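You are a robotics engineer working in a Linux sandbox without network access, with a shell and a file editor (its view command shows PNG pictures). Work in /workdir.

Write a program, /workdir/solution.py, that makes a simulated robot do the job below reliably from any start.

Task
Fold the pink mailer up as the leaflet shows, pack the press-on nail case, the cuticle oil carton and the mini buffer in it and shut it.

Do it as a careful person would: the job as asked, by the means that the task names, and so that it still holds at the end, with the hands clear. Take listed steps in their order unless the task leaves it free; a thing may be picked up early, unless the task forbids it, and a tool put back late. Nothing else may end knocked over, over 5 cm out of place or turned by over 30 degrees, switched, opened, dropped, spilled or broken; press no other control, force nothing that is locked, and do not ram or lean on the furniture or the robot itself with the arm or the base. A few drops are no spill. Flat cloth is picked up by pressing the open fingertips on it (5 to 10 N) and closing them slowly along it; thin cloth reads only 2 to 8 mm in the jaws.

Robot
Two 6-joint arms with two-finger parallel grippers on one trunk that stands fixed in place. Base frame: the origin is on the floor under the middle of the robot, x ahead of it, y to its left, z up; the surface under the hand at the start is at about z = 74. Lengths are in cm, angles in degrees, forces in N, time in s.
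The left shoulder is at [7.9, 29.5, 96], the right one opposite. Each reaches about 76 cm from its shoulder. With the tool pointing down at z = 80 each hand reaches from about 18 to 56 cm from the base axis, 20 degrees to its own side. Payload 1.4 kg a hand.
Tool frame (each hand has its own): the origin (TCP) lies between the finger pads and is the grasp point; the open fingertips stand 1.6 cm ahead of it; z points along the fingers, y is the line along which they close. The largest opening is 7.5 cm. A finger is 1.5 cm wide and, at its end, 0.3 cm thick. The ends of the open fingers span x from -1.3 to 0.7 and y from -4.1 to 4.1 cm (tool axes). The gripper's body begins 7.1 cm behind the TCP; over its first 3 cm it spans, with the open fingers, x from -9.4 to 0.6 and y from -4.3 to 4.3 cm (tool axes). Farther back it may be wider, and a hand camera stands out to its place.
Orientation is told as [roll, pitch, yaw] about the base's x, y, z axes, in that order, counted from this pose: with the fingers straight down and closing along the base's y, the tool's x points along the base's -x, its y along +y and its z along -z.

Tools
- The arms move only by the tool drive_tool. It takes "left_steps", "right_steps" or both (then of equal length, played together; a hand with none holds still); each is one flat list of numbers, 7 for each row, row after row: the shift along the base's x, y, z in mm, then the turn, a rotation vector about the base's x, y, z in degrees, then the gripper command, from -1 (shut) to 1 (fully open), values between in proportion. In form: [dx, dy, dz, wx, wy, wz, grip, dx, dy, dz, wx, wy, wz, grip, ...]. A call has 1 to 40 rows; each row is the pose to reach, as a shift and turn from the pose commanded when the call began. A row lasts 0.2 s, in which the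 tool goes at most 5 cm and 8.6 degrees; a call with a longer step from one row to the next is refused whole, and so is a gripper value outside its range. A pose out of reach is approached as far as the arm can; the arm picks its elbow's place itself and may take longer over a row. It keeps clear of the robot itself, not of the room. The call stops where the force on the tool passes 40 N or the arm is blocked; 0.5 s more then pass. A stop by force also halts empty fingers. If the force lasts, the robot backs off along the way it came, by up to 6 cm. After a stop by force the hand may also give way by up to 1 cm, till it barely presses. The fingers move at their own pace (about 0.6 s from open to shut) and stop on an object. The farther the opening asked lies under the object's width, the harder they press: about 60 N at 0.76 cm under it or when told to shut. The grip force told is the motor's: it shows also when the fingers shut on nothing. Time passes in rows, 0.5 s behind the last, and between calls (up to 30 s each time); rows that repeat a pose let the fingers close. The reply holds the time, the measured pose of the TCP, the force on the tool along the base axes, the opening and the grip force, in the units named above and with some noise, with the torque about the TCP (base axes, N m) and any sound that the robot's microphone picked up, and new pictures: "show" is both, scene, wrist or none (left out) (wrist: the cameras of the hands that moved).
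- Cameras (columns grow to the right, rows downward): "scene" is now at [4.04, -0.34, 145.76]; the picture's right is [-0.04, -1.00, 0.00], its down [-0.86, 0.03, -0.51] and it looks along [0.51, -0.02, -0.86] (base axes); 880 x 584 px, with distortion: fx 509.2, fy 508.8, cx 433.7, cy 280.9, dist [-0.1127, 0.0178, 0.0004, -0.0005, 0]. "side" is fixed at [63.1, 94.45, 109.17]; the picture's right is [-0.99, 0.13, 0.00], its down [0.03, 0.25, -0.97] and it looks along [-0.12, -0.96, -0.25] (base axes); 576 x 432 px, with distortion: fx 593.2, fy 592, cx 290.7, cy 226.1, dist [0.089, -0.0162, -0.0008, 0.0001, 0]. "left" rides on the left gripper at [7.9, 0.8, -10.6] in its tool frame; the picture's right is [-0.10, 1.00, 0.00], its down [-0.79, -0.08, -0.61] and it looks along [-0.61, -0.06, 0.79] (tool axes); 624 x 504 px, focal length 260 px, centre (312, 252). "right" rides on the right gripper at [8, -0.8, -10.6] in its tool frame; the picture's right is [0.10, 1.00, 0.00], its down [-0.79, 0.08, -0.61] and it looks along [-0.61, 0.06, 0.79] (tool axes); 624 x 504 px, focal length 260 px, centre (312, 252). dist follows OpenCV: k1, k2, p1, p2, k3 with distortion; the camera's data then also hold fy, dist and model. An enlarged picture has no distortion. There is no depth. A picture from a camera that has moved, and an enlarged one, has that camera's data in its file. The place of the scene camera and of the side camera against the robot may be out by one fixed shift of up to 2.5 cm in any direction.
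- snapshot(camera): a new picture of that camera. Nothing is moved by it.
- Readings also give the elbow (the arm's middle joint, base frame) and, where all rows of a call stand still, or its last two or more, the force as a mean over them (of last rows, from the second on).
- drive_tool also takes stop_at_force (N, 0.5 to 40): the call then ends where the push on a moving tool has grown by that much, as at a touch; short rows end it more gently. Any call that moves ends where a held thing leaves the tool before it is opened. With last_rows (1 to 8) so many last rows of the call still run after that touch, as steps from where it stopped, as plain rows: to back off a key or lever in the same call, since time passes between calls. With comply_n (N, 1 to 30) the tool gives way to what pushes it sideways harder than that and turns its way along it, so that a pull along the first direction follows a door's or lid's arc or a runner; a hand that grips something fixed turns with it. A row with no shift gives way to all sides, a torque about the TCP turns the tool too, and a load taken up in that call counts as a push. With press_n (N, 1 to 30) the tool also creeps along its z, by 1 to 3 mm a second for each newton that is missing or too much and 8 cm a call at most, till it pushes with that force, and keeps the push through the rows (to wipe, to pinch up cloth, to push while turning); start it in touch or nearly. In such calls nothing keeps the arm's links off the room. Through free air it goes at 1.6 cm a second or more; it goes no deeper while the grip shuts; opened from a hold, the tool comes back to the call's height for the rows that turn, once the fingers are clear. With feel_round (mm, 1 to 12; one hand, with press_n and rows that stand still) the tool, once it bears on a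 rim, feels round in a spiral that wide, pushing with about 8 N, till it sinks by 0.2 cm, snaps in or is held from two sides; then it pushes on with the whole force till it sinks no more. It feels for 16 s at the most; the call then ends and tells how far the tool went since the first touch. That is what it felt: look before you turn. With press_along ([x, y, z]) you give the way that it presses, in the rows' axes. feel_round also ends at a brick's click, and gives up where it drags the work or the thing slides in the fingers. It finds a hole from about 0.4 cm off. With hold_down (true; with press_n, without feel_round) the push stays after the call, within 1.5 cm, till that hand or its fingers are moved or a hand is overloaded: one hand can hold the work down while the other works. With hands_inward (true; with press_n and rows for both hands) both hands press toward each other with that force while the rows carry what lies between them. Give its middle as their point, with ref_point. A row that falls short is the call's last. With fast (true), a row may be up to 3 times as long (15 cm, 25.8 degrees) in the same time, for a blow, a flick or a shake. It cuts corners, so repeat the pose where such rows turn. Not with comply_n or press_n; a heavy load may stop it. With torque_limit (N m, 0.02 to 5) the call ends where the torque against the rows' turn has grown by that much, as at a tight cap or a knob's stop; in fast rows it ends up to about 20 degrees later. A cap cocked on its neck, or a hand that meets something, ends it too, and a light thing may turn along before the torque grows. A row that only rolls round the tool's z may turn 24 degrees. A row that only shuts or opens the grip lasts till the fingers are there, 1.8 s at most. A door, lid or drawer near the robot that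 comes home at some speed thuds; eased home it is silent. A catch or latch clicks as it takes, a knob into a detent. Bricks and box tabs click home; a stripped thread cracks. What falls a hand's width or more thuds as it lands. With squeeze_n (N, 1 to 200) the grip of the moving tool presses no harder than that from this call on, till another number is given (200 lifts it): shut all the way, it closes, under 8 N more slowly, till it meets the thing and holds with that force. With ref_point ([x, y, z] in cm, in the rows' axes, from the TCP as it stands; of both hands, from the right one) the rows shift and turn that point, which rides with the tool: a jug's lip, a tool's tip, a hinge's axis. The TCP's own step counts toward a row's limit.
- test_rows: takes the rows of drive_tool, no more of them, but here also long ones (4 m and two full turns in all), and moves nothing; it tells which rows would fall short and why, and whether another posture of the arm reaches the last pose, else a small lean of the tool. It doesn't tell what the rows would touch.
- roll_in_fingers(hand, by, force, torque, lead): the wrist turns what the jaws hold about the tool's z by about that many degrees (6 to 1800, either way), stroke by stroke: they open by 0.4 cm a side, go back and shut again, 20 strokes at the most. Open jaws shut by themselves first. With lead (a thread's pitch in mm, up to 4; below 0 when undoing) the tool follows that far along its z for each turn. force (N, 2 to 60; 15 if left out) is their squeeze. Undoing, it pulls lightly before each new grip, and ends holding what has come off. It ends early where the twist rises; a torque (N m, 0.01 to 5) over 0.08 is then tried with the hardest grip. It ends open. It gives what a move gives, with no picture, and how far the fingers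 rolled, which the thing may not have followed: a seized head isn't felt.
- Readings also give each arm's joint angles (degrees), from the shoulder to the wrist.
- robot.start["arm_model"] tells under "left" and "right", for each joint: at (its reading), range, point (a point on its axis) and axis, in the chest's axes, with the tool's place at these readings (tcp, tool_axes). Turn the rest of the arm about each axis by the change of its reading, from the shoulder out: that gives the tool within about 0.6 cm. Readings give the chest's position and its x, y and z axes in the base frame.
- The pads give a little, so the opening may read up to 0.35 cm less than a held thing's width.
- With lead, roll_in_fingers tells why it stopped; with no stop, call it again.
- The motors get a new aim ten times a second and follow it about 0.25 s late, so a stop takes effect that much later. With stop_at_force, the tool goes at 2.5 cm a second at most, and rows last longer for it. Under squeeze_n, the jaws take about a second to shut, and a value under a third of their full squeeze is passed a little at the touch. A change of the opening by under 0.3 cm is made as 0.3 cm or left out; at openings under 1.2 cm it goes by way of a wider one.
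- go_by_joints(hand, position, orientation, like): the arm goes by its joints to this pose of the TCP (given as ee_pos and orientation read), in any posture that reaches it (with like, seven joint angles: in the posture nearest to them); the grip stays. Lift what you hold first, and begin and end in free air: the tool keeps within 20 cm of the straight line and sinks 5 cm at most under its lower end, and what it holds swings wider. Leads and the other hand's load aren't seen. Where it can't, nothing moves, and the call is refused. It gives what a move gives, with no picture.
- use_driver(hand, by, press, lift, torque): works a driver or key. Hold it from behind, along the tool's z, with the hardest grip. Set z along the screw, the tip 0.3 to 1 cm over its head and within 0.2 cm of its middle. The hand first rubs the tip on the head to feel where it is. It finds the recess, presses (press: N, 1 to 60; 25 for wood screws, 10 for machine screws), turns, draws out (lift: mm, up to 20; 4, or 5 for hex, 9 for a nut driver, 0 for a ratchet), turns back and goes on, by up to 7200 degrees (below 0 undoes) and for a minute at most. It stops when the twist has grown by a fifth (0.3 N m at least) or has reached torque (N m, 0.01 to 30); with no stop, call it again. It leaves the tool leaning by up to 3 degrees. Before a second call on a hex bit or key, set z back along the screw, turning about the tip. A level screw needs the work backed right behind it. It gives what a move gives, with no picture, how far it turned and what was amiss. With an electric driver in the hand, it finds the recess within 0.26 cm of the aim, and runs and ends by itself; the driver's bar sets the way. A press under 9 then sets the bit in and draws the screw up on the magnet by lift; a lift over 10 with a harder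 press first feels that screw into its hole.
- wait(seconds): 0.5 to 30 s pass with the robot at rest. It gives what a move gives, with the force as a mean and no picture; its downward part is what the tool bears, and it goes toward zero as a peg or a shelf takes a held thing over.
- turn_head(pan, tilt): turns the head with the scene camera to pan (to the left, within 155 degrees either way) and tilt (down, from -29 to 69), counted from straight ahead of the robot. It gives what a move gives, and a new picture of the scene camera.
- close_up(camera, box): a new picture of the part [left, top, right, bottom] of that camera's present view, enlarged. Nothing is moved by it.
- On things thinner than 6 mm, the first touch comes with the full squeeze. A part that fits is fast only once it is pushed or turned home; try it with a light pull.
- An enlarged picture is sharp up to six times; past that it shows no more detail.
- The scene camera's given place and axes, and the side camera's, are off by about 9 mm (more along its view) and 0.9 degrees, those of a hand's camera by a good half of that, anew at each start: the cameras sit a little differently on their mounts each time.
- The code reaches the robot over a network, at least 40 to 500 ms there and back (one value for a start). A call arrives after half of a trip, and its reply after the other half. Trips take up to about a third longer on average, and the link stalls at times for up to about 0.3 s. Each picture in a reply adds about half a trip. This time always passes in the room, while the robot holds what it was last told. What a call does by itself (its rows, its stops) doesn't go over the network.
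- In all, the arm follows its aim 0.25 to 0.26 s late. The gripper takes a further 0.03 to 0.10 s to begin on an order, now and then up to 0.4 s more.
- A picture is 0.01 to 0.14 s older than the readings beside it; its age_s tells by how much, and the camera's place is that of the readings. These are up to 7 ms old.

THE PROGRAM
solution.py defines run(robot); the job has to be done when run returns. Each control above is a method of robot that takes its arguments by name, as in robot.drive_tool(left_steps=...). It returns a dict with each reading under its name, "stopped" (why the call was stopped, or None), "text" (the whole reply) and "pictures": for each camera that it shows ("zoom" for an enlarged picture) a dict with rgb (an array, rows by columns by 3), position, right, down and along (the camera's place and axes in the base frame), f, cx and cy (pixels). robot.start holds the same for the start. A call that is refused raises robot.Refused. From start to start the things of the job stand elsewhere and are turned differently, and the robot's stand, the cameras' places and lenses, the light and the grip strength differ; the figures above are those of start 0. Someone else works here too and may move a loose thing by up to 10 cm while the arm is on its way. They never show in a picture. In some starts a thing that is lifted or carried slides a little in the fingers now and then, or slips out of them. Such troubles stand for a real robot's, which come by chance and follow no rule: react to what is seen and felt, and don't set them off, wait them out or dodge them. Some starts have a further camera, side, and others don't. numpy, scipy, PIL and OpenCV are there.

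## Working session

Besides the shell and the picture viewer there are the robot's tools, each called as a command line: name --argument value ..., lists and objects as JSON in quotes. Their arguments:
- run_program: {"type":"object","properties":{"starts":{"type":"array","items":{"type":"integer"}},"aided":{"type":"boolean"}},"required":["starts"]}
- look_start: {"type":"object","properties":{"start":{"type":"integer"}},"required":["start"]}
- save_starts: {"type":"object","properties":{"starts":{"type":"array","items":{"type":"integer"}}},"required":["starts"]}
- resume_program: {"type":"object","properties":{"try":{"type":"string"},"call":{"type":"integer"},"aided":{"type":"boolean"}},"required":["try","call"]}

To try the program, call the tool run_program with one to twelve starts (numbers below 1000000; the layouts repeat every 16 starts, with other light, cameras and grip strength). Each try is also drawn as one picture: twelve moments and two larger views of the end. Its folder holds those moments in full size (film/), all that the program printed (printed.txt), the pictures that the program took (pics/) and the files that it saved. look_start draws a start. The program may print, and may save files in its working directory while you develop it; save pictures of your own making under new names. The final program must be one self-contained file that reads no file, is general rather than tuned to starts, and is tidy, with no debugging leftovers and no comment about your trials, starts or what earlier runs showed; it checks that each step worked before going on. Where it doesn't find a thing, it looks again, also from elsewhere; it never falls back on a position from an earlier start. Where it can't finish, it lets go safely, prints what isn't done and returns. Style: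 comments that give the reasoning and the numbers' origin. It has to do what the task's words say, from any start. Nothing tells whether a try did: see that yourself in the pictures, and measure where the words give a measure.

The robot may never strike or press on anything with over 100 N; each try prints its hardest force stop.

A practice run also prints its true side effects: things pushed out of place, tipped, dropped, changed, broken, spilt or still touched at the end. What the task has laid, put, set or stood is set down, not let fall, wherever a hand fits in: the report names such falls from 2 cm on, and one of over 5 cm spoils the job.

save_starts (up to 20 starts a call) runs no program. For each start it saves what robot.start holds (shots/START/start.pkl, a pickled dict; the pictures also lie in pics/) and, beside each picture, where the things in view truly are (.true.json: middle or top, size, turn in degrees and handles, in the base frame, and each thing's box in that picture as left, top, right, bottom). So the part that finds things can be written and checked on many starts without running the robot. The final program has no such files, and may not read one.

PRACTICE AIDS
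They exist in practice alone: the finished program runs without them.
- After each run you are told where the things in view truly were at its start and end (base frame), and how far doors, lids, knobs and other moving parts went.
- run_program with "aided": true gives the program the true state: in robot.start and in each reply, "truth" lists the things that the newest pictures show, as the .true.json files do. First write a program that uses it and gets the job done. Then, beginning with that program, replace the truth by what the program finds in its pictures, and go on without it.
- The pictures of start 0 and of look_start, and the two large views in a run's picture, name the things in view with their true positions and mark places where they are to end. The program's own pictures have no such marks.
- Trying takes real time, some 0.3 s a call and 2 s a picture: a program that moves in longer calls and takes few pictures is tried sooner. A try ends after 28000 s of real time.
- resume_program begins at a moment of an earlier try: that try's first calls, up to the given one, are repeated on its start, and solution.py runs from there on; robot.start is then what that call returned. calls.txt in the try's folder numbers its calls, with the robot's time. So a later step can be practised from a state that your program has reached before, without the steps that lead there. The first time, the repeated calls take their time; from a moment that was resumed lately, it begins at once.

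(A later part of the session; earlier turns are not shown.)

```bash
cd /workdir/src; sed -n '1,330p' h_ways.py
```

```text
# ---------------------------------------------------------------- ways to handle card

SWEEP_JAWS = 3.5
ROCK = 16
LOOP = 2.3
HEM, HEM_JAWS = 3.3, 3.4  # how far the fingertips reach over a fold of the lid, and the opening that then holds its flap at 140 degrees
EAR_BEND, FRONT_BEND = 170, 156  # as far as they go: then they spring back to about upright
# The angles of a side wall's three creases as it is rolled in. The middle one gives way first, up to its end at 99.
ROLL = ((6, 7, 3), (26, 18, 7), (48, 30, 10), (72, 43, 12), (88, 58, 13), (89, 86, 13), (90, 99, 27), (90, 99, 52))
SLANTS = (0, -15, 15, -30, 30, -45, 45)
GRIP_OF_TABLE = 0.65  # friction of card on the table, from the force while dragging
# Places on the free edges for a finger, clear of the thumb notch and of the tabs.
EDGE = {'front': [(u, -12.2) for u in (-3.5, 3.5)],
        **{'inner' + side: [(s * 22.85, 0)] for side, s in SIGN.items()},
        **{'wing' + side: [(s * 14, 19)] for side, s in SIGN.items()}}


def press_on(spots, force=22, path=(), tray=None, jaws=0, cost=0.0, after=None):
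    """Fingertips stand on the mailer's base or in the tray, to hold it or to drag it along a path. Open, they can turn it too."""
    def steps(mailer, turn, spot):
        def pose(thing):
            R = thing.R @ turn
            return thing.centre + spot @ thing.R[:, :2].T + (TRAY_FLOOR if tray else CARD) * UP - R[..., 2] * TIP + corner_drop(R), R
        p, R = pose(tray or mailer)
        yield Step(p + (6 if tray else 4) * UP, R, jaws, ZERO, mailer)
        yield Step(p + UP, R, jaws, ZERO, mailer)
        yield Step(p, R, jaws, -force * UP, mailer)
        for before, state in zip(path, path[1:]):
            drag = GRIP_OF_TABLE * unit(pose(state)[0] - pose(before)[0])
            yield Step(*pose(state), jaws, force * (drag - UP), mailer if tray else state)
    R, lean = leaning((0, 15, 30, 45) if tray else (0, 11, 22, 32), 12 if jaws else 8)
    level = np.abs(R[:, 2, 1]) * jaws < 0.1
    return Way(steps, (R[level], 0.7 * (lean[level] / 32) ** 2), spots, ('table', TRAY if tray else 'base'), cost=cost, after=after)


def rock_back():
    """Shut fingertips press on the raised lid. The mailer rocks about its back crease, and what lay flat leaves the table."""
    def steps(mailer, turn, spot):
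        R, rocked = mailer.R @ turn, mailer.but(base=ROCK)
        offset = corner_drop(R) - R[..., 2] * TIP
        yield Step(mailer.on('lid', spot, CARD / 2) + offset + 3 * UP, R, 0, ZERO, mailer)
        yield Step(mailer.on('lid', spot, CARD / 2) + offset, R, 0, ZERO, mailer)
        yield Step(rocked.on('lid', spot, CARD / 2) + offset, R, 0, ZERO, rocked)
    R, lean = leaning((0, 15, 30))
    return Way(steps, (R, lean / 100), [(0, 19), (0, 16.5)], ('lid',))


def flip_up(name, force):
    """The outer finger's pad slides against a flat edge, bears hard on it, and carries it up by friction."""
    def steps(mailer, turn, spot):
        R, out = mailer.R @ turn, mailer.crease(name)[1]
        offset = corner_drop(R) - fingertip(R, WIDE, out) - CARD / 2 * UP
        p = mailer.on(name, spot) * (1, 1, 0) + (TABLE + CARD / 2) * UP + offset
        yield Step(p + out + 4 * UP, R, WIDE, ZERO, mailer)
        yield Step(p + out + 0.8 * UP, R, WIDE, ZERO, mailer)
        yield Step(p + out, R, WIDE, -5 * UP, mailer)
        yield Step(p, R, WIDE, -5 * UP - force * out, mailer)
        for angle, share in ((16, 1), (30, 1), (45, 0.8), (60, 0.4)):
            state = mailer.but(**{name: angle})
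            yield Step(state.on(name, spot) + offset, R, WIDE, -share * force * out, state)
    # The least lean that keeps the inner finger off the card: the edge slips sooner with more.
    return Way(steps, turns(PANELS[name][2], (6.5,), (0, -12, 12, -24, 24, -34, 34), (0, 180)), EDGE[name], ('table', name))


def bearing(mailer, name, spot, R, depth, jaws):
    """Where the TCP is when the outer finger bears on a panel's outer face, so far in from its free edge.

    While the panel is flatter than the finger, it is the edge that lies on the finger.
    """
    edge, out = mailer.on(name, spot, -CARD / 2), mailer.crease(name)[1]
    along, face = mailer.across(name)
    finger = -R[..., 2]
    return edge - np.where(dot(finger, face)[..., None] > 0, depth * finger, depth * along - corner_drop(R)) - fingertip(R, jaws, out)


def sweep_over(name, bend, length, rest, cost=0.0, rocked=False):
    """The outer finger goes under a raised panel, leaning, and comes upright as it pushes the panel round its level crease.

    Upright, it keeps its height however the load makes the soft wrist lag.
    """
    def steps(mailer, turn, spot):
        rest, (crease, out, up) = mailer.angle[name], mailer.crease(name)
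        jaws, deepest, mailer = (WIDE, 2.4, mailer.but(**{name: ROCK + 1})) if rocked else (SWEEP_JAWS, 1.8, mailer)
        width = dot(mailer.on(name, spot) - crease, mailer.across(name)[0])[..., None]

        def turned(angle):
            return rot(np.cross(up, out), np.interp(angle, (35, 80), (27, 0))) @ mailer.R @ turn
        R = turned(rest)
        bite = np.clip((mailer.on(name, spot)[..., 2:] - TABLE - 0.3 - corner_drop(R)[..., 2:]) / -R[..., 2:, 2], 0, deepest)
        p, down = bearing(mailer, name, spot, R, bite, jaws), 4 * (bite < deepest)
        yield Step(p + 2 * out + 4 * UP, R, jaws, ZERO, mailer)
        yield Step(p + 2 * out, R, jaws, -down * UP, mailer)
        # A low edge stays on the finger by friction, which takes a push toward the crease.
        stick = np.interp(rest, (22, 35), (6, 0))
        yield Step(p + 0.1 * UP, R, jaws, -stick * out * (not rocked), mailer)
        for angle in [a for a in (25, 45, 65, 85, 110, 132, 152) if mailer.angle[name] + 7 < a < bend - 10] + [bend]:
            state, depth = mailer.but(**{name: angle}), np.interp(angle, (45, 85), (2, 1.3))
            along, face = state.across(name)
            # The push is that for a soft crease: too much would send the finger up and over the edge.
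            push = 0.7 * face * crease_torque(length, angle, rest) / (width - depth * (angle > 80)) - along * np.interp(angle, (35, 80), (stick, 0))
            opening = np.interp(angle, (17, 65), (jaws, SWEEP_JAWS))
            yield Step(bearing(state, name, spot, turned(angle), depth, opening), turned(angle), opening, push, state)
    # Under a low edge there is no room for a slanting fingertip.
    tilts, twists = ((0, -15, 15), (0, 180)) if rest < 20 else ((0, -18, 18, -32, 32), (0, 180, 20, -20, 160, 200))
    return Way(steps, turns(PANELS[name][2], (6, 15, -3), tilts, twists), EDGE[name], ('table', name), cost=cost)


def roll_over(side):
    """The inner finger carries a side flap up and over; the outer one comes down behind the outer wall and backs it."""
    outer, top, inner = creases = wall_creases(side)

    def poses(mailer, turn, spot):
        out, rest = mailer.crease(outer)[1], vec([mailer.angle[name] for name in creases])
        # It ends off the middle, so that the finger's heel is clear of the walls.
        aside, sprung = 2 * turn[..., 1, :1] * (0, 1), rest[1] + rest[2] > 85

        def turned(lean):
            return rot(np.cross(UP, out), lean) @ mailer.R @ turn

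        def backing(state, R, jaws, height, push):
            tip = state.on(outer, (SIGN[side] * (9.82 + height), 0) + aside, -CARD / 2)
            return Step(tip - fingertip(R, jaws, out), R, jaws, push, state)
        # A wall that has sprung open again is first set upright by the outer finger.
        for wall in np.linspace(rest[0], 90, 4) if sprung else ():
            state = mailer.but(**{outer: wall})
            yield backing(state, turned(min(34, 102 - wall)), 5.4, 4.5, (wall - rest[0]) / 12 * state.across(outer)[1])
        stages = [stage for stage in ROLL[1:] if sum(stage[1:]) > min(rest[1] + rest[2] + 4, 150)]
        for angles in [np.maximum(ROLL[0], rest)] * (not sprung) + stages:
            state = mailer.but(**dict(zip(creases, np.maximum(angles, (rest[0], 0, 0)))))
            slope, fold = sum(state.angle[name] for name in creases), sum(angles[1:])
            R, (along, face) = turned(np.interp(slope, (50, 125), (34, 0))), state.across(inner)
            edge = state.on(inner, spot + np.interp(slope, (16, 160), (0, 1)) * aside, -CARD / 2)
            # The finger draws toward the free edge, for a push the other way would bend the inner crease alone.
            depth = np.interp(slope, (16, 50, 160, 240), (2, 2.8, 2.6, 1.6))
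            tip = edge - np.where(dot(R[..., 2], face)[..., None] < 0, -depth * R[..., 2] - 0.6 * out, depth * along - 0.15 * out)
            jaws = 0 if slope < 130 else min(WIDE, dot(state.crease(top)[0] - state.on(inner, (SIGN[side] * 21, 0)), out) + np.interp(fold, (100, 150), (3, 0.6)))
            yield Step(tip - fingertip(R, jaws, -out), R, jaws, face * crease_torque(11, fold / 2) / 4.2 * (fold < 120), state)
        # The tabs only reach their slots when the fingers squeeze close to them.
        yield backing(mailer.but(**dict.fromkeys(creases, 90)), turned(0), 2.6, 1.7, -8 * UP)

    def steps(mailer, turn, spot):
        mailer = mailer.but(back=90)
        first, *others = poses(mailer.but(**{'fear' + side: 90, 'bear' + side: 90}), turn, spot)
        start = first.p + (2.5 * mailer.crease(outer)[1] if first.jaws == 0 else UP - mailer.across(outer)[1])
        yield from [Step(start + rise * UP, first.R, first.jaws, ZERO, mailer) for rise in (4, 0)] + [first] + others
    return Way(steps, turns(PANELS[outer][2], (0,), (0, -15, 15, -28, 28), (0, 180)), EDGE[inner], ('table', *creases, 'fear' + side, 'bear' + side))


def swing_in(name):
    """Shut fingers reach down beside an ear whose wall is raised, and push it right round its crease."""
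    wall, radii = PANELS[name][0], BALLS[:FINGER_BALLS, 3]
    (s, _), (_, t) = PANELS[name][2], PANELS[wall][2]

    def against(state, R, spot, gap=0.0):
        """The TCP's place when the fingers, which widen upward, are at a gap from the ear."""
        p = state.on(name, spot[..., :2]) - TIP * R[..., 2]
        outside, over = state.beside(name, p[..., None, :] + BALLS[:FINGER_BALLS, :3] @ np.swapaxes(R, -1, -2))
        level = state.across(name)[1] * (1, 1, 0)
        return p - (gap + np.where(outside < radii / 2, over + radii + CARD / 2, 0).max(-1)[..., None]) * level / dot(level, level)

    def steps(mailer, turn, spot):
        rest, loose = mailer.angle[name], wall == 'back' and not mailer.stands('L')
        for angle in np.linspace(rest, EAR_BEND, 2 + int((EAR_BEND - rest) / 20)):
            # A wall that nothing holds leans the way that its ear is pushed (angles as measured).
            state = mailer.but(**{name: angle, wall: min(mailer.angle[wall], 90) + loose * np.interp(angle, (0, 45, 90, 135, 170), (28, 22, 8, 0, -5))})
            # The third number of a spot tells how far the hand rolls along with the ear.
            R = mailer.R @ turn @ spin(spot[..., 2:] * s * t * np.interp(angle, (20, 150), (0, 1)) * UP)
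            if angle == rest:
                p = against(mailer, R, spot, 1.4)
                yield Step(p - 6 * R[..., 2], R, 0, ZERO, mailer)
                yield Step(p, R, 0, ZERO, mailer)
            yield Step(against(state, R, spot), R, 0, 0.8 * crease_torque(5.65, angle, rest) / 3.8 * state.across(name)[1], state)
    R, lean = leaning((0, 14, 28, 42))
    heel = atan2(t * R[:, 1, 0], -s * R[:, 0, 0])
    keep, spots = np.abs(heel + 25) < 90, [(s * 13.5, t * 8.8, roll) for roll in (0, 45, 90)]
    # A finger that leans over the loose back wall meets the ear near its crease, and pushes up the wall instead.
    cost = lean / 40 + np.abs(heel + 15) / 120 + (wall == 'back') * 5 * np.maximum(s * R[:, 0, 2] + 0.22, 0)
    return Way(steps, (R[keep], cost[keep]), spots, (name, wall), cost=(0, 0.15, 0.4))


def pinch(mailer, name, turn, spot):
    """The pose of a hand whose fingertips reach to a spot of a panel; turn is given in the panel's frame."""
    R = mailer.frame(name)[0] @ turn
    return mailer.on(name, spot, 0.35 * name.startswith('outer')) - TIP * R[..., 2], R


def in_plane(out, slants):
    """Tool axes, in a panel's frame, that come over its edge on one side and close on its faces, and their cost."""
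    out = vec(*out, 0)
    slant, side = vec(list(product(slants, (1, -1)))).T
    return spin(np.outer(slant, UP)) @ axes(-out + 0 * side[:, None], np.outer(side, np.cross(UP, out))), np.abs(slant) / 100


def take_wall(name, spots, path=()):
    """An upright wall is pinched from above, to keep it and the mailer in place or to slide them along a path."""
    def steps(mailer, turn, spot):
        # A crease springs back from a few degrees. The front wall's ears would jam on the base if it leant inward.
        mailer = mailer.but(**{name: mailer.angle[name] + np.clip(86 - mailer.angle[name], -6, 8) * (not mailer.stands('L'))})
        p, R = pinch(mailer, name, turn, spot)
        yield Step(p - 6 * R[..., 2], R, wide, ZERO, mailer)
        yield Step(p, R, wide, ZERO, mailer)
        yield Step(p, R, 0, ZERO, mailer)
        if not path:
            # The hand is too soft sideways to keep anything in place by itself; the table's friction does that.
            yield Step(p, R, 0, -10 * UP, mailer)
        for state in path:
            state = mailer.moved(state.centre, state.yaw)
            yield Step(*pinch(state, name, turn, spot), 0, -2 * UP, state)
    wide = 4.5 if name in HANDLES else 3.5
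    layers = [layer + name[-1] for layer in ('top', 'inner', 'fear', 'bear') if name.startswith('outer')]
    return Way(steps, in_plane(PANELS[name][2], SLANTS), spots, layers, name)


def take_ear(side):
    """A back ear is pinched and set upright together with its wall, which also holds the mailer."""
    name = 'bear' + side

    def steps(mailer, turn, spot):
        mailer = mailer.but(**{name: mailer.angle[name] + 4})
        p, R = pinch(mailer, name, turn, spot)
        yield Step(p - 5 * R[..., 2], R, 2.6, ZERO, mailer)
        yield Step(p, R, 2.6, ZERO, mailer)
        for k in (0, 0.5, 1):
            state = mailer.but(back=(1 - k) * mailer.angle['back'] + k * 90)
            yield Step(*pinch(state, name, turn, spot), 0, -k * np.interp(state.angle[name], (0, 80), (3, 10)) * UP, state)
    return Way(steps, in_plane((0, 1), range(-72, 73, 6)), [(SIGN[side] * u, 8.3) for u in (12.4, 13, 13.6)], ('fear' + side,), name)


def carry(name, out, slants, spots, goals, askew=0):
    """A panel is pinched and taken through goals, each a few angles of the creases that it hangs on."""
    def steps(mailer, turn, spot):
        before, mailer = mailer, mailer.but(**{name: mailer.angle[name] + askew})
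        p, R = pinch(mailer, name, turn, spot)
        yield Step(p - 5.5 * R[..., 2], R, 4.5 + abs(askew) / 10, ZERO, before)
        yield Step(p, R, 4.5 + abs(askew) / 10, ZERO, before)
        yield Step(p, R, 0, ZERO, mailer)
        for goal in goals:
            for k in (1 / 3, 1 / 2, 1):
                mailer = mailer.toward(goal, k)
                p, R = pinch(mailer, name, turn, spot)
                yield Step(p, R, 0, ZERO, mailer)
        yield Step(p - 5 * R[..., 2], R, 4.5, ZERO, mailer)
    return Way(steps, in_plane(out, slants), spots, pinched=name)


def press_top(side, u, force, v=0, leans=(0, -15, 15, -30, 30)):
    """The level ends of shut fingers stand across the ridge of a finished side wall."""
    def steps(mailer, turn, spot):
        R = mailer.R @ turn
        p = mailer.on('base', spot, 6.3 + CARD / 2) - R[..., 2] * TIP + corner_drop(R)
        yield Step(p + 3 * UP, R, 0, ZERO, mailer)
        yield Step(p + UP, R, 0, ZERO, mailer)
        yield Step(p, R, 0, -force * UP, mailer)
    (R, cost), askew = turns((0, 1), leans, (0, -9, 9), (0, 180)), vec(0, -25, 25, -48, 48)
    turned = (spin(np.outer(askew, UP))[:, None] @ R).reshape(-1, 3, 3), np.add.outer(np.abs(askew) / 200, cost).ravel()
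    return Way(steps, turned, [(SIGN[side] * u, v)], [layer + side for layer in ('outer', 'top', 'inner', 'fear', 'bear', 'wing')] + ['front'])


def astride(state, name, turn, spot, jaws, depth, gap=0.0, steep=0.0, push=(0, 0)):
    """Jaws astride the fold between the lid and one of its flaps, pushing along the lid and onto it.

    The outer fingertip is at a depth past the fold and a gap off the lid, and the fingers are steeper than the lid by an angle.
    """
    _, out, face = state.crease(name)
    Q = rot(np.cross(face, out), steep)
    R, tip = Q @ state.frame('lid')[0] @ turn, state.on('lid', spot, -CARD / 2 - gap) - depth * out
    return Step(tip - fingertip(R, jaws, -Q @ face), R, jaws, push[1] * face - push[0] * out, state)


def lay_over(mailer, name, turn, spot):
    """Open jaws slide over the lid's rim and lay a flap over."""
    for depth, gap, jaws, angle in ((-4.8, 1.8, 5.4, 0), (-2.3, 1.8, 5.4, 0), (1, 1.8, 5.4, 110), (1.7, 0.4, 3.8, 121), (HEM, 0.2, HEM_JAWS, 136)):
        yield astride(mailer.but(**{name: max(angle, mailer.angle[name])}), name, turn, spot, jaws, depth, gap, push=(5 * (depth > 0), 0))


def refold(name):
    """A wing is squeezed nearly flat. It springs up between the fingers, which only clear it wide open and with one of them on the lid."""
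    def steps(mailer, turn, spot):
        yield from lay_over(mailer, name, turn, spot)
        yield astride(mailer.but(**{name: bend_for(92)}), name, turn, spot, 1.5, HEM)
        for depth in (2.7, -3.3):
            yield astride(mailer.but(**{name: 92}), name, turn, spot, WIDE, depth, -0.7)
    return Way(steps, in_plane(PANELS[name][2], SLANTS + (-60, 60)), [(PANELS[name][1][0], v) for v in (18, 19.3)], (name, 'lid', 'tuck'))


def tuck_in(depth=HEM):
    """The lid is lowered by its fold, with the tuck flap held back. Inside the front wall the jaws let it unfold.

    The flap is not squeezed flat, for it has to spring against that wall to hold the lid.
    """
    def steps(mailer, turn, spot):
        def step(lid, tuck, jaws, steep=0, along=0, more=0, depth=depth):
            # The push along the lid goes through the flap, 3 cm from the lid, and so helps to shut it.
            onto = max(crease_torque(17.5, lid - mailer.angle['lid']) - 3 * along, 0) / (11.4 - depth)
            return astride(mailer.but(lid=lid, tuck=tuck), 'tuck', turn, spot, jaws, depth, 0, steep, (along, onto + more))
        yield from lay_over(mailer, 'tuck', turn, spot)
        # By the last of these the push is steep enough for the mailer to stay in place without being held.
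        for lid, along in zip(np.linspace(mailer.angle['lid'], 40, 6)[1:], (2, 2, 2, 2.5, 3)):
            yield step(lid, 140, HEM_JAWS, 0, along)
        # By degrees the tool comes to halve the angle between lid and flap.
        for lid, half, steep, along in ((50, 21, 10, 2.5), (61, 23, 20, 1.5), (72, 27, 29, 0.5)):
            yield step(lid, 180 - 2 * half, max(HEM_JAWS, 2 * min(depth, 4) * sin(half) + 2 * CARD), steep, along)
        # Then the front finger climbs over the ridge, and comes down on the lid just behind it.
        for lid, steep, ahead, more in ((72, 50, 0.9, 0), (73, 80, 1.0, 0), (78, 100, 1.0, 1), (89, 105, -1.5, 3), (91, 91, -1.5, 5)):
            yield step(lid, 178 - lid, depth + ahead, steep, 0.5, more)
        yield step(91, 90, 0, 82, 0, 6, 1.5)
    return Way(steps, in_plane((0, 1), SLANTS), [(u, 23.6) for u in (-2, 0, 2)], ('tuck', 'lid', 'front'), cost=(0.3, 0, 0.3), held_for=10)


def press_lid():
    """Shut fingertips press down a lid whose flap is inside the front wall."""
    def steps(mailer, turn, spot):
        for lid, gap, force in ((mailer.angle['lid'], 4, 0), (mailer.angle['lid'], 1, 0), (91, 0, 10)):
            R, state = mailer.R @ turn, mailer.but(lid=lid, tuck=181 - lid)
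            yield Step(state.on('lid', spot, -CARD / 2 - gap) - R[..., 2] * TIP + corner_drop(R), R, 0, -force * UP, state)
    R, lean = leaning((0, 15))
    return Way(steps, (R, lean / 30), [(0, 22)], ('lid', 'tuck', 'front'))


def z_fold(bend, wing, lid):
    """The right wing, pinched, carries the lid's crease round the back wall's arc while the lid keeps its slope.

    A pinch slips at about 0.8 N m, so it is as near to that crease as the wing's shape allows.
    """
    def steps(mailer, turn, spot):
        p, R = pinch(mailer, 'wingR', turn, spot)
        yield Step(p - 5.5 * R[..., 2], R, 3.5, ZERO, mailer)
        yield Step(p, R, 3.5, ZERO, mailer)
        rest, first = mailer.angle['back'], mailer.angle['back'] + mailer.angle['lid']
        for back in np.linspace(rest, bend, 8):
```

```bash
cd /workdir/src; for s in 32 33 34 35 36 37 38 39 42 44 45 47; do echo "== $s"; awk '/roll the side walls in/{n++} n==1' /workdir/runs/130_start$s/log.txt >/dev/null; ./lg 130_start$s | awk '/== .*roll the side/{n++} n==1' | grep -v "look\|^==" | sed -n '1p;5,9p' | cut -c1-175; done
```

```text
== 32
460 PLAN roll_over 1.1 l| r
496 measure l 0.7 fearR~80/95 bearR~87/107 bearL~95/103 outerL~89/91 topL~28/40 innerL~27/8 {back=91 fearL=96 bearL=103}
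496-501 follow outerL 90/89 topL 99/98 innerL 52/58 [-0.7 -0.6 4.2] {front=86 bearR=108 fearL=91 bearL=92 topL=98 innerL=58}
>> 506 heard: click, click
515 stock front~90/88 back~90/91 outerL~90/90 {bearR=91 bearL=90 topL=80 innerL=100}
== 33
527 SLIDE [39.5 -14.5 -78.2] [40 -12 -90] [6.5 -8.6] front
545 grip bearR 0.21
549 measure l 0.5 fearL~95/91 bearL~95/91 {back=90 x=39.9}
557-568 follow outerL 87/90 topL 57/47 innerL 13/9 [3.6 4 4.6] {back=80 bearR=103 outerL=90 topL=47 innerL=9 y=-13.7 yaw=-81}
571 measure l 0.3 bearR~94/101 outerL~93/90 topL~27/49 innerL~27/9 {back=91 topL=49 x=39.0 yaw=-84}
571-576 follow outerL 90/89 topL 99/72 innerL 52/84 [0.5 1.1 3.1] {topL=72 innerL=84}
== 34
369 PLAN roll_over 1.5 l| r
404 measure l 0.5 fearR~80/92 bearR~84/93 bearL~94/103 outerL~89/91 topL~33/52 innerL~31/10 {back=91 fearL=96 bearL=103 topL=52 yaw=-76}
404-409 follow outerL 90/89 topL 99/95 innerL 52/65 [1.5 1.6 3.5] {fearL=90 bearL=90 outerL=89 topL=95 innerL=65}
>> 410 stopped in row 4 (left hand): the held thing left the tool; the commanded pose is now the measured one
>> 414 heard: click, click
424 stock front~90/88 back~90/91 outerL~90/90 {front=88 bearR=84 topL=82 innerL=98}
== 35
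418 PLAN roll_over 1.4 l| r
455 measure l 1.8 fearR~98/91 bearR~84/99 fearL~90/96 bearL~90/104 outerL~90/91 innerL~24/9 {back=87 fearL=96 bearL=104 topL=30 yaw=-72 TILT 1}
455-460 follow outerL 90/89 topL 99/93 innerL 52/63 [1.5 1.7 3.5] {fearL=90 bearL=89 outerL=89 topL=93 innerL=63 TILT 1}
>> 461 stopped in row 4 (left hand): the held thing left the tool; the commanded pose is now the measured one
>> 466 heard: click, click
475 stock front~90/88 back~90/87 outerL~90/90 {front=88 bearR=83 topL=80 innerL=99}
== 36
468 PLAN roll_over 0.4 l| r
506 measure l 0.5 fearR~98/87 bearR~93/106 bearL~92/107 outerL~93/91 innerL~20/9 {back=90 bearR=106 fearL=98 bearL=107 topL=33}
>> 507 left the arm would meet the other arm; short by 0.5 cm and 2.0 degrees)
506-509 follow outerL 88/91 topL 62/92 innerL 13/9 [5.5 -0.9 8.6] {fearL=96 bearL=102 topL=92}
>> 510 left the arm would meet the robot's body; short by 0.6 cm and 0.0 degrees)
Trying to roll the side walls in: the left hand fell short: the arm would meet the robot's body.
== 37
343 PLAN roll_over 1.5 l| r
380 measure l 0.9 fearR~97/89 bearR~80/89 fearL~83/95 bearL~95/102 outerL~85/91 topL~36/51 innerL~36/10 {back=91 bearR=89 fearL=95 bearL=102 topL=51 x
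380-385 follow outerL 90/89 topL 99/74 innerL 52/84 [2.2 0.7 4.2] {fearL=90 bearL=90 outerL=89 topL=74 innerL=84}
399 stock front~84/84 back~63/61 outerL~51/56 topL~59/42 innerL~58/66 {back=61 bearR=84 outerL=56 topL=42 innerL=66}
== 38
340 PLAN roll_over 1.5 l| r
372 measure l 0.7 bearR~91/101 bearL~86/97 outerL~89/91 topL~31/52 innerL~31/10 {back=91 fearL=93 bearL=97}
372-377 follow outerL 90/89 topL 99/98 innerL 52/58 [0.6 0.4 3.9] {fearL=90 bearL=90 topL=98 innerL=58}
>> 381 heard: click, click
391 stock front~90/89 back~90/91 outerL~90/90 {front=89 fearR=86 bearR=88 topL=80 innerL=99 x=37.5 yaw=-94}
== 39
341 PLAN roll_over 0.6 l| r
375 measure l 0.9 fearR~81/89 bearR~88/96 outerL~90/90 topL~27/42 innerL~27/12 
375-381 follow outerL 90/90 topL 99/99 innerL 52/57 [-4.6 -2.6 3.4] {topL=99 innerL=57}
>> 385 heard: click, click
395 stock front~90/89 back~90/88 fearR~95/82 outerL~90/90 {fearR=82 bearR=86 bearL=90 topL=81 innerL=98 x=35.1}
== 42
464 PLAN roll_over 0.9 l| r
502 measure l 1.3 bearR~86/105 fearL~93/100 bearL~92/110 outerL~90/91 innerL~32/8 {back=91 fearL=100 bearL=110 topL=33}
502-507 follow outerL 90/90 topL 99/98 innerL 52/59 [0.6 1.4 3.9] {fearL=91 bearL=91 outerL=90 topL=98 innerL=59}
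>> 508 stopped in row 4 (left hand): the held thing left the tool; the commanded pose is now the measured one
>> 512 heard: click, click
522 stock front~90/88 back~90/91 outerL~90/90 {lid=-56 fearR=87 bearR=90 topL=81 innerL=98 yaw=-74}
== 44
429 PLAN roll_over 1.5 l| r
462 measure l 0.2 fearR~87/99 wingR~94/88 outerL~90/90 topL~30/51 innerL~30/11 {back=88 fearL=93}
462-467 follow outerL 90/90 topL 99/99 innerL 52/56 [1.7 1.9 4.9] {fearL=90 bearL=90 topL=99 innerL=56}
>> 471 heard: click, click
481 stock front~90/88 back~90/89 outerL~90/90 {bearR=93 topL=82 innerL=97}
== 45
449 PLAN roll_over 1.5 l| r
481 measure l 0.4 fearR~109/98 outerL~89/90 topL~37/52 innerL~36/11 
481-486 follow outerL 90/90 topL 99/98 innerL 52/57 [0.8 1.7 5.1] {fearL=90 topL=98 innerL=57}
>> 492 heard: click, click
500 stock front~90/88 back~90/91 outerL~90/90 {front=88 bearR=88 bearL=90 topL=80 innerL=99}
== 47
457 SLIDE [38.2 -15 -78.6] [40 -15 -80] [6.5 -8.6] front
474 grip bearR 0.2
478 measure l 0.5 fearR~82/99 fearL~98/93 bearL~97/93 {front=89 back=89 bearR=92 x=37.8 y=-14.3 TILT 1}
485-498 follow outerL 87/90 topL 57/60 innerL 13/11 [2.5 3.8 2.4] {fearR=101 outerL=90 topL=60 innerL=11}
501 measure l 0.6 fearR~84/101 fearL~101/93 outerL~86/90 topL~38/60 innerL~39/11 
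501-506 follow outerL 90/90 topL 99/99 innerL 52/60 [0.7 0.4 4.9] {topL=99 innerL=60}
```

```bash
cd /workdir/src; ./tt2 130_start37 380 393; cat tt2 | head -30
```

```text
381 l [-9.9 -2.5 6.6] [0.4 0.6 -0.3] [1 -1 1] p[-0 0 -4] F[-7 -5 5] o7.47
382 l [-8.4 -1.7 5.1] [-0.5 -0.2 -0.4] [-1 1 -0] p[0 1 -3] F[-7 -5 3] o6.37
383 l [-8.3 -1.3 3.4] [-0.4 -0.6 0.1] [-1 1 -1] p[-1 1 -4] F[-3 -4 3] o4.86
384 l [-8.7 -1.5 2.4] [0.1 -0.4 0.1] [-1 -0 -1] p[-1 1 -3] F[2 1 4] o3.29
386 l [-9 -1.7 1.3] [0.3 -0.2 0.6] [-1 -1 -1] p[0 0 -8] F[2 1 8] o2.58
387 l [-9.6 -1.5 1.4] [-0.3 -0.2 -0.1] [-0 -0 -1] p[0 0 -4] F[8 4 4] o0.84
388 l [-9.7 -1.6 1.3] [0.1 0.1 0.2] [0 -0 -0] p[0 0 -10] F[-6 -4 10] o0.89
389 l [-9.7 -1.6 1.2] [0.1 0.1 0.2] [0 -0 -0] p[0 0 -12] F[-1 -1 12] o0.91
390 l [-9.7 -1.6 1.2] [0.1 0.1 0.2] [0 -1 -0] p[0 0 -13] F[-2 -2 12] o0.91
391 l [-9.7 -1.6 1.2] [0.1 0.1 0.3] [0 -1 -0] p[0 0 -14] F[-3 -3 13] o0.91
392 l [-10.5 -1.6 1.5] [0.7 -0 -0.3] [-0 -2 -0] F[-7 -4 2] o2.81
393 l [-9.7 -3.6 8.7] [0.2 -0.2 0.2] [-1 -1 -0] F[-1 -0 -4] o2.81
#!/bin/bash
awk -v a=$2 -v b=$3 '$1>=a && $1<=b' /workdir/runs/$1/trace.txt | sed -E 's/push\[-?0 -?0 -?0\] //; s/ g[0-9.]+//; s/push/p/; s/tip//; s/lag//' | cut -c1-${W:-150}
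```

```bash
cd /workdir/src; ./tt2 130_start38 373 383; echo; ./tt2 130_start33 572 582; echo;  ./tt2 130_start44 463 473; ls /workdir/runs/130_start37/ | grep -E "03[789]"; ls /workdir/runs/130_start37/pics | sed -n '1,400p' | awk 'NR%40==0' | head -3; cat z_debug.py | sed -n '1,143p'
```

```text
373 l [-10.3 -1.1 6.2] [0.8 -0.8 0.1] [-1 -1 -1] p[-0 0 -4] F[-1 1 5] o7.47
374 l [-8.8 -1.4 5] [-0.1 -0.5 -0.5] [-1 0 -1] p[1 -1 -1] F[-8 -4 3] o6.16
375 l [-8.3 -1.6 3.2] [-0.4 -0.3 -0] [-1 1 -1] p[0 -1 -2] F[-0 0 4] o4.37
376 l [-8.7 -1.9 2.2] [0.1 -0 0.4] [-1 -0 -1] p[-0 -1 -3] F[1 0 4] o3.38
378 l [-9 -2 1.8] [0.3 0.1 0] [-1 -1 -1] p[0 0 -8] F[-3 -2 12] o2.55
379 l [-9.8 -1.7 2] [-0.1 -0.1 -0.2] [-0 -0 -0] p[0 0 -4] F[6 4 4] o0.86
380 l [-9.8 -1.9 1.8] [0 0.2 0.2] [1 -1 -0] p[0 0 -10] F[-6 -5 9] o0.91
381 l [-9.8 -2 1.7] [0 0.2 0.3] [1 -1 -0] p[0 0 -12] F[2 1 10] o0.97
382 l [-9.9 -2 1] [0.1 0.3 1] [1 -1 -0] p[0 0 -13] F[2 1 9] o0.99
383 l [-9.9 -2.1 0.7] [0.1 0.3 1.3] [1 -1 -0] p[0 0 -14] F[-0 -1 10] o0.99

572 l [-10.5 -0.8 6.7] [1 -1.1 -0.4] [-2 -2 -1] p[-0 -0 -4] F[-7 -2 4] o7.49
573 l [-8.7 -1.3 4.7] [-0.3 -0.6 0.3] [-1 1 -1] p[1 -1 -4] F[-7 -4 3] o6.59
574 l [-8.3 -1.7 3] [-0.4 -0.2 0.1] [-1 1 -1] p[0 -1 -2] F[-2 0 4] o4.26
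575 l [-8.6 -2 2.3] [-0 0.1 0.3] [-0 -0 -1] p[-1 -2 -2] F[0 1 3] o3.4
577 l [-9.1 -2.1 0.8] [0.4 0.2 1.1] [0 -1 -1] p[0 0 -8] F[1 -0 9] o2.6
578 l [-9.7 -2 0.8] [-0.3 -0 -0.1] [-0 0 0] p[0 0 -4] F[6 2 8] o0.85
579 l [-9.6 -2.1 0.7] [-0 0.1 0.1] [0 0 0] p[0 0 -10] F[-1 -3 12] o0.9
580 l [-9.7 -2.2 0.7] [0 0.1 0.2] [0 -0 0] p[0 0 -12] F[-3 -3 14] o0.92
581 l [-9.7 -2.2 0.6] [0 0.1 0.2] [0 -0 0] p[0 0 -13] F[-5 -3 16] o0.92
582 l [-9.7 -2.2 0.6] [0 0.1 0.2] [0 -0 0] p[0 0 -14] F[-6 -4 16] o0.92

463 l [-10.2 -0.9 6.3] [0.8 -1 -0] [-2 -1 -0] p[-0 0 -4] F[-0 2 5] o7.46
464 l [-9.2 -1.2 5.3] [0.3 -0.7 -0.7] [-2 -0 -1] p[1 -1 -1] F[-4 -1 5] o6.27
465 l [-8.6 -1.5 3.4] [-0.1 -0.3 0.1] [-1 0 -0] p[0 -1 -4] F[-0 1 4] o4.86
466 l [-8.7 -1.8 2.2] [0 -0.1 0.3] [-1 -0 -0] p[0 -1 -4] F[2 2 5] o3.37
468 l [-8.8 -1.8 2] [0.2 -0.1 -0.1] [-1 -0 -0] p[0 0 -8] F[1 0 12] o2.65
469 l [-9.8 -1.6 2.3] [0.1 -0.1 -0.3] [-0 0 0] p[0 0 -4] F[4 1 3] o0.85
470 l [-9.8 -1.8 2.1] [-0 0.1 0.1] [0 0 0] p[0 0 -10] F[6 5 9] o0.91
471 l [-9.8 -1.8 1.9] [-0 0.2 0.4] [0 0 0] p[0 0 -12] F[6 3 9] o0.95
472 l [-9.8 -1.9 1.9] [0 0.2 0.4] [0 0 0] p[0 0 -13] F[4 2 10] o0.94
473 l [-9.8 -1.9 1.8] [0 0.3 0.5] [0 0 0] p[0 0 -14] F[5 1 10] o0.94
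fit0038.jpg
fit0038h.jpg
fit0380.jpg
fit0380h.jpg
fit0399h.jpg
view0037h.pkl
view0038l.pkl
view0379h.pkl
view0380l.pkl
view0398h.pkl
view0399h.pkl
069_left.png
173_zoom.png
299_right.png
import pickle, time, zlib, base64, traceback, builtins
np.set_printoptions(precision=1, suppress=True, linewidth=200)
RESUME=None; STOP_AT=None; MAX_TIME=9000; K0=None; WATCH=None
SHORT={'fw':'front','bw':'back','lfe':'fearL','rfe':'fearR','lbe':'bearL','rbe':'bearR','low':'outerL','row':'outerR','lwt':'topL','rwt':'topR','liw':'innerL','riw':'innerR','l':'lid','llw':'wingL','rlw':'wingR','tf':'tuck'}
LOG=open('log.txt','w',buffering=1)
def print(*a): builtins.print(' '.join(' '.join(map(str,a)).split()).replace('[ ','[').replace('. ',' ').replace('.]',']').replace(' ]',']'),file=LOG)
class Spy:
    def __init__(s,robot):
        s._r=robot; s.n=0; s.T={}; s.start=robot.start; s.Refused=robot.Refused; s.take(robot.start); s.t=0
    def take(s,r):
        for t in r.get('truth',[]): s.T[t['name']]=t
        s.g={h:r.get(h+'_grasp_force') for h in HANDS} if 'left_grasp_force' in r else s.__dict__.get('g',{})
        s.t=r.get('t',0) or s.__dict__.get('t',0)
    def __getattr__(s,k):
        f=getattr(s._r,k)
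        def call(**kw):
            s.n+=1; r=f(**kw); s.take(r)
            ex=' / '.join(l for l in r['text'].split('\n') if not l.startswith(('t:','left_','right_','chest','head pan','left joints allow','right joints allow','picture','truth','stops so far')) and l.strip())
            if ex and k=='drive_tool': print(' >>',s.n,ex[:150])
            return r
        return call
def holds_table():
    return {**{k:v for k,v in globals().items() if isinstance(v,Way)},**{k+n:w for k,v in globals().items() if isinstance(v,dict) and k.isupper() for n,w in v.items() if isinstance(w,Way)},**{f'BOX{n}':w for n,w in enumerate(ON_BOX)}}
def enc(o):
    if isinstance(o,Way): return ('#way',[k for k,v in holds_table().items() if v is o][0])
    if type(o).__name__ in ('Hand','Space','Table','Map','Thing','Mailer','Plan'): return ('#obj',type(o).__name__,enc(o.__dict__))
    if isinstance(o,dict): return {k:enc(v) for k,v in o.items()}
    if isinstance(o,np.ndarray) and o.size>9999: return ('#zero',o.shape) if o.ndim==3 else o.round(1).clip(-30,30)
    return o
def dec(o):
    if isinstance(o,dict): return {k:dec(v) for k,v in o.items()}
    if isinstance(o,tuple) and o and isinstance(o[0],str):
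        if o[0]=='#way': return holds_table()[o[1]]
        if o[0]=='#zero': return np.zeros(o[1],np.uint8)
        if o[0]=='#obj': c=globals()[o[1]]; x=c.__new__(c); x.__dict__.update(dec(o[2])); return x.but() if o[1]=='Mailer' else x
    return o
class Quit(Exception): pass
class J(Job):
    def __init__(s,robot):
        st=pickle.loads(zlib.decompress(base64.b64decode(RESUME))) if RESUME and robot.start.get('t',1)>0 else None
        if st: robot.start.update({h+k:v for h in HANDS for k,v in (('_ee_pos',(30,0,90)),('_orientation',(0,0,0)),('_opening',0),('_ft_force',(0,0,0))) if h+k not in robot.start})
        if st: robot.start['pictures']={h:dict(rgb=np.full((99,99,3),128,np.uint8),position=vec(50,0,130),along=-UP,right=vec(0,-1,0),down=vec(-1,0,0),f=50,cx=50,cy=50) for h in HANDS}
        s.spy=Spy(robot); super().__init__(s.spy); s.marks={}; s.old={}; s.t0=time.time(); s.k=0; s.k0=0
        if st:
            s.spy.n=st['n']; s.spy.T={**st['T'],**s.spy.T}; s.k0=K0 or st['k']; d=dec(st['job'])
            for h in HANDS:
                H=s.hands[h]; H.__dict__.update(d['hands'][h].__dict__)
                if len(H.causes)!=6*len(H.fixes): H.fixes=H.fixes[:0]; H.readings=ik(h,*H.raw)[0]
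            s.space.__dict__.update(d['space'].__dict__); s.__dict__.update({k:v for k,v in d.items() if k not in ('hands','space')})
            if s.mailer: s.old=dict(s.mailer.angle)
        f0=s.rig.follow
        def follow(name,steps,*a,**kw):
            n=s.spy.n; M=f0(name,steps,*a,**kw); k=[k for k in PANELS if abs(steps[0].mailer.angle[k]-steps[-1].mailer.angle[k])>1]
            if s.spy.T: s.rig.picture(name)
            print(f' {n}-{s.spy.n} follow',*[f'{c} {M.angle[c]:.0f}/{s.true().angle[c]:.0f}' for c in k],s.hands[name].force@M.R,s.changes()); return M
        s.rig.follow=follow; m0=s.rig.move; TR=open('trace.txt','w',buffering=1)
        def move(name,steps,*a,**kw):
            try: m0(name,steps,*a,**kw)
            finally:
                h,M=s.hands[name],s.mailer; ex=''
                if WATCH and WATCH(s,name): s.rig.picture(name); ex=s.changes()
                if M: builtins.print(' '.join(f"{s.spy.n} {name[0]} tip{M.local(h.pose[0]+TIP*h.pose[1][:,2])} lag{(h.aim[0]-h.pose[0])@M.R} {(rotvec(h.aim[1]@h.pose[1].T)@M.R).round()} push{(h.push@M.R).round()} F{(h.force@M.R).round()} o{h.opening} g{s.spy.g.get(name)} {ex}".split()).replace('[ ','[').replace('. ',' ').replace('.]',']').replace(' ]',']'),file=TR)
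        s.rig.move=move
    def true(s):
        T=s.spy.T
        if not T: return s.mailer
        m=T['pink mailer']
        return Mailer(m['centre'],m['yaw'],**{SHORT[''.join(w[0] for w in n.split()[2:])]:t['now'] for n,t in T.items() if 'now' in t and n.startswith('pink mailer')})
    def changes(s):
        M=s.true(); now={**M.angle,'x':M.centre[0]*3,'y':M.centre[1]*3,'yaw':M.yaw}; d={k:v for k,v in now.items() if abs(v-s.old.get(k,0))>2}; s.old.update(d); t=s.spy.T and s.spy.T['pink mailer']['tilt']
        return '{'+' '.join([f'{k}={v/3:.1f}' if k in 'xy' else f'{k}={v:.0f}' for k,v in d.items()]+[f'TILT {t}']*bool(t))+'}' if d or t else ''
    def errors(s,creases=()):
        T,M=s.true(),s.mailer; e=M.centre-T.centre
        return ' '.join([f'{k}~{M.angle[k]:.0f}/{T.angle[k]:.0f}' for k in PANELS if k in creases or abs(M.angle[k]-T.angle[k])>6+6*(k[:3] in('top','inn'))]+[f'd{e[:2]}{wrap(M.yaw-T.yaw):.0f}',s.changes()])
    def draw(s,view,M,tag=''):
        im=view.rgb[...,::-1].copy(); im[view.blind>0]=im[view.blind>0]*.7
        i,X,px,N,rim,*_=view.edges(M)
        for p,r in zip(px,rim): cv2.circle(im,tuple(np.int32(p*16)),20,(0,140,0) if r else (200,0,0),-1,cv2.LINE_AA,4)
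        for t in s.space.things.values():
            if (unit(t.corners()-view.camera['position'])@view.camera['along']).min()>.3:
                for p in project(view.camera,t.corners()): cv2.circle(im,tuple(np.int32(p*16)),30,(0,0,255),-1,cv2.LINE_AA,4)
        cv2.imwrite(f'fit{s.spy.n:04d}{tag}.jpg',im)
    def keep(s,view,tag):
        pickle.dump(dict(cam={k:v for k,v in view.given.items() if k!='rgb'},jpg=cv2.imencode('.jpg',view.rgb[...,::-1],[1,97])[1],blind=np.packbits(view.blind>0),pivot=view.pivot,turn=view.turn,shift=view.shift,
            M=enc(s.mailer),T=s.spy.T,wood=s.wood),open(f'view{s.spy.n:04d}{tag}.pkl','wb')); s.views[tag[0]=='h']=view; return view
    views={}
    def hand_view(s,name,*a): return s.keep(super().hand_view(name,*a),name[0])
    def head_view(s,*a,**k): return s.keep(super().head_view(*a,**k),'h')
    def seen(s,f,name,creases):
        h=s.hands[name]; a=h.pose[0]
        try: return getattr(super(),f)(name,**creases)
        finally:
            s.draw(s.views[0],s.mailer)
            if f=='measure': s.draw(s.views[1],s.mailer,'h')
            print(f' {s.spy.n} {f} {name[0]} by{norm(h.pose[0]-a):.1f} {h.pose[0]-h.raw[0]}{rotvec(h.pose[1]@h.raw[1].T).round()}',s.errors(creases))
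    def look(s,name,**creases): return s.seen('look',name,creases)
    def measure(s,name,**creases): s.seen('measure',name,creases)
    def take_stock(s,**creases):
        super().take_stock(**creases); s.draw(s.views[1],s.mailer,'h'); print(f' {s.spy.n} stock',s.errors(creases))
    def tell(s,t):
        T=s.spy.T; n=t.name
        return f"{n.split()[-1]}{s.mailer.local(t.centre)}{wrap(t.yaw-s.mailer.yaw,180):.0f}"+(f" true{s.true().local(T[n]['centre']-t.size*UP/2)}{wrap(T[n]['yaw']-s.true().yaw,180):.0f} t{T[n]['tilt']}" if n in T else '')
    def find_goods(s):
        super().find_goods(); s.draw(s.views[1],s.mailer,'h'); print(f' {s.spy.n} goods',*map(s.tell,s.space.things.values()))
    def look_in(s,name):
        try: t=super().look_in(name); print(f' {s.spy.n} look_in',s.tell(t),name in s.packed); return t
        finally: s.draw(s.views[0],s.mailer)
    def in_hand(s,name,thing,*a):
        r=super().in_hand(name,thing,*a); print(f' {s.spy.n} in_hand',(r.centre-thing.centre)@thing.R); return r
    def look_at(s,name,thing,radius):
        h=s.hands[name]; a=h.shift; r=super().look_at(name,thing,radius); print(f' {s.spy.n} look_at {r} by{norm(h.shift-a):.1f} {h.shift}{rotvec(h.turn).round()}'); return r
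    def feel(s,name,level,most):
        e=super().feel(name,level,most); print(f' {s.spy.n} feel {e:.2f}'); return e
    def hold(s,plan,**k):
        a=s.mailer.pose; b=plan.steps(s.mailer)[-1].mailer.pose
        if apart(a,b)>.1: print(f'{s.spy.n} SLIDE',a,b,plan.way.spot[plan.i],plan.way.pinched or plan.steps(s.mailer)[-1].jaws)
        return super().hold(plan,**k)
    def grip(s,plan,name):
        r=super().grip(plan,name); print(f' {s.spy.n} grip {name} {s.hands[plan.hand].opening}'); return r
    def plan(s,ways,holds):
        plan=super().plan(ways,holds); M=s.mailer
        def say(pl):
            R=M.R.T@pl.steps(M)[-1].R; return f'{pl.hand[0]} {pl.way.spot[pl.i]} z{R[:,2]} x{R[:,0]}'
        print(f'{s.spy.n} PLAN {plan.way.steps.__qualname__.split(".")[0]} {plan.room:.1f}',say(plan),'| '+say(plan.hold) if plan.hold else ''); return plan
    def finish(s,stage):
        s.k+=1
        if s.k<s.k0: return []
        if STOP_AT and STOP_AT in stage[0][0]: s.mark(stage[0][0]); raise Quit
        return super().finish(stage)
    def attempt(s,text,work,creases):
        s.mark(text)
        if time.time()-s.t0>MAX_TIME: raise Quit
        super().attempt(text,work,creases)
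    def mark(s,tag):
        job={k:v for k,v in s.__dict__.items() if k not in ('spy','rig','marks','old','t0','k','k0')}
        s.marks[s.spy.n]=base64.b64encode(zlib.compress(pickle.dumps(dict(n=s.spy.n,T=s.spy.T,k=s.k,job=enc(job)))))
        pickle.dump(s.marks,open('state.pkl','wb')); print(f'== {s.spy.n} {tag} ({time.time()-s.t0:.0f}s, t={s.spy.t:.0f})'); s.last=tag
def run(robot):
    j=J(robot)
    try: j.do()
    except Quit: pass
    except Exception: print('CRASH',traceback.format_exc()[-700:])
    builtins.print(open('log.txt').read().splitlines()[-1][-300:])
```

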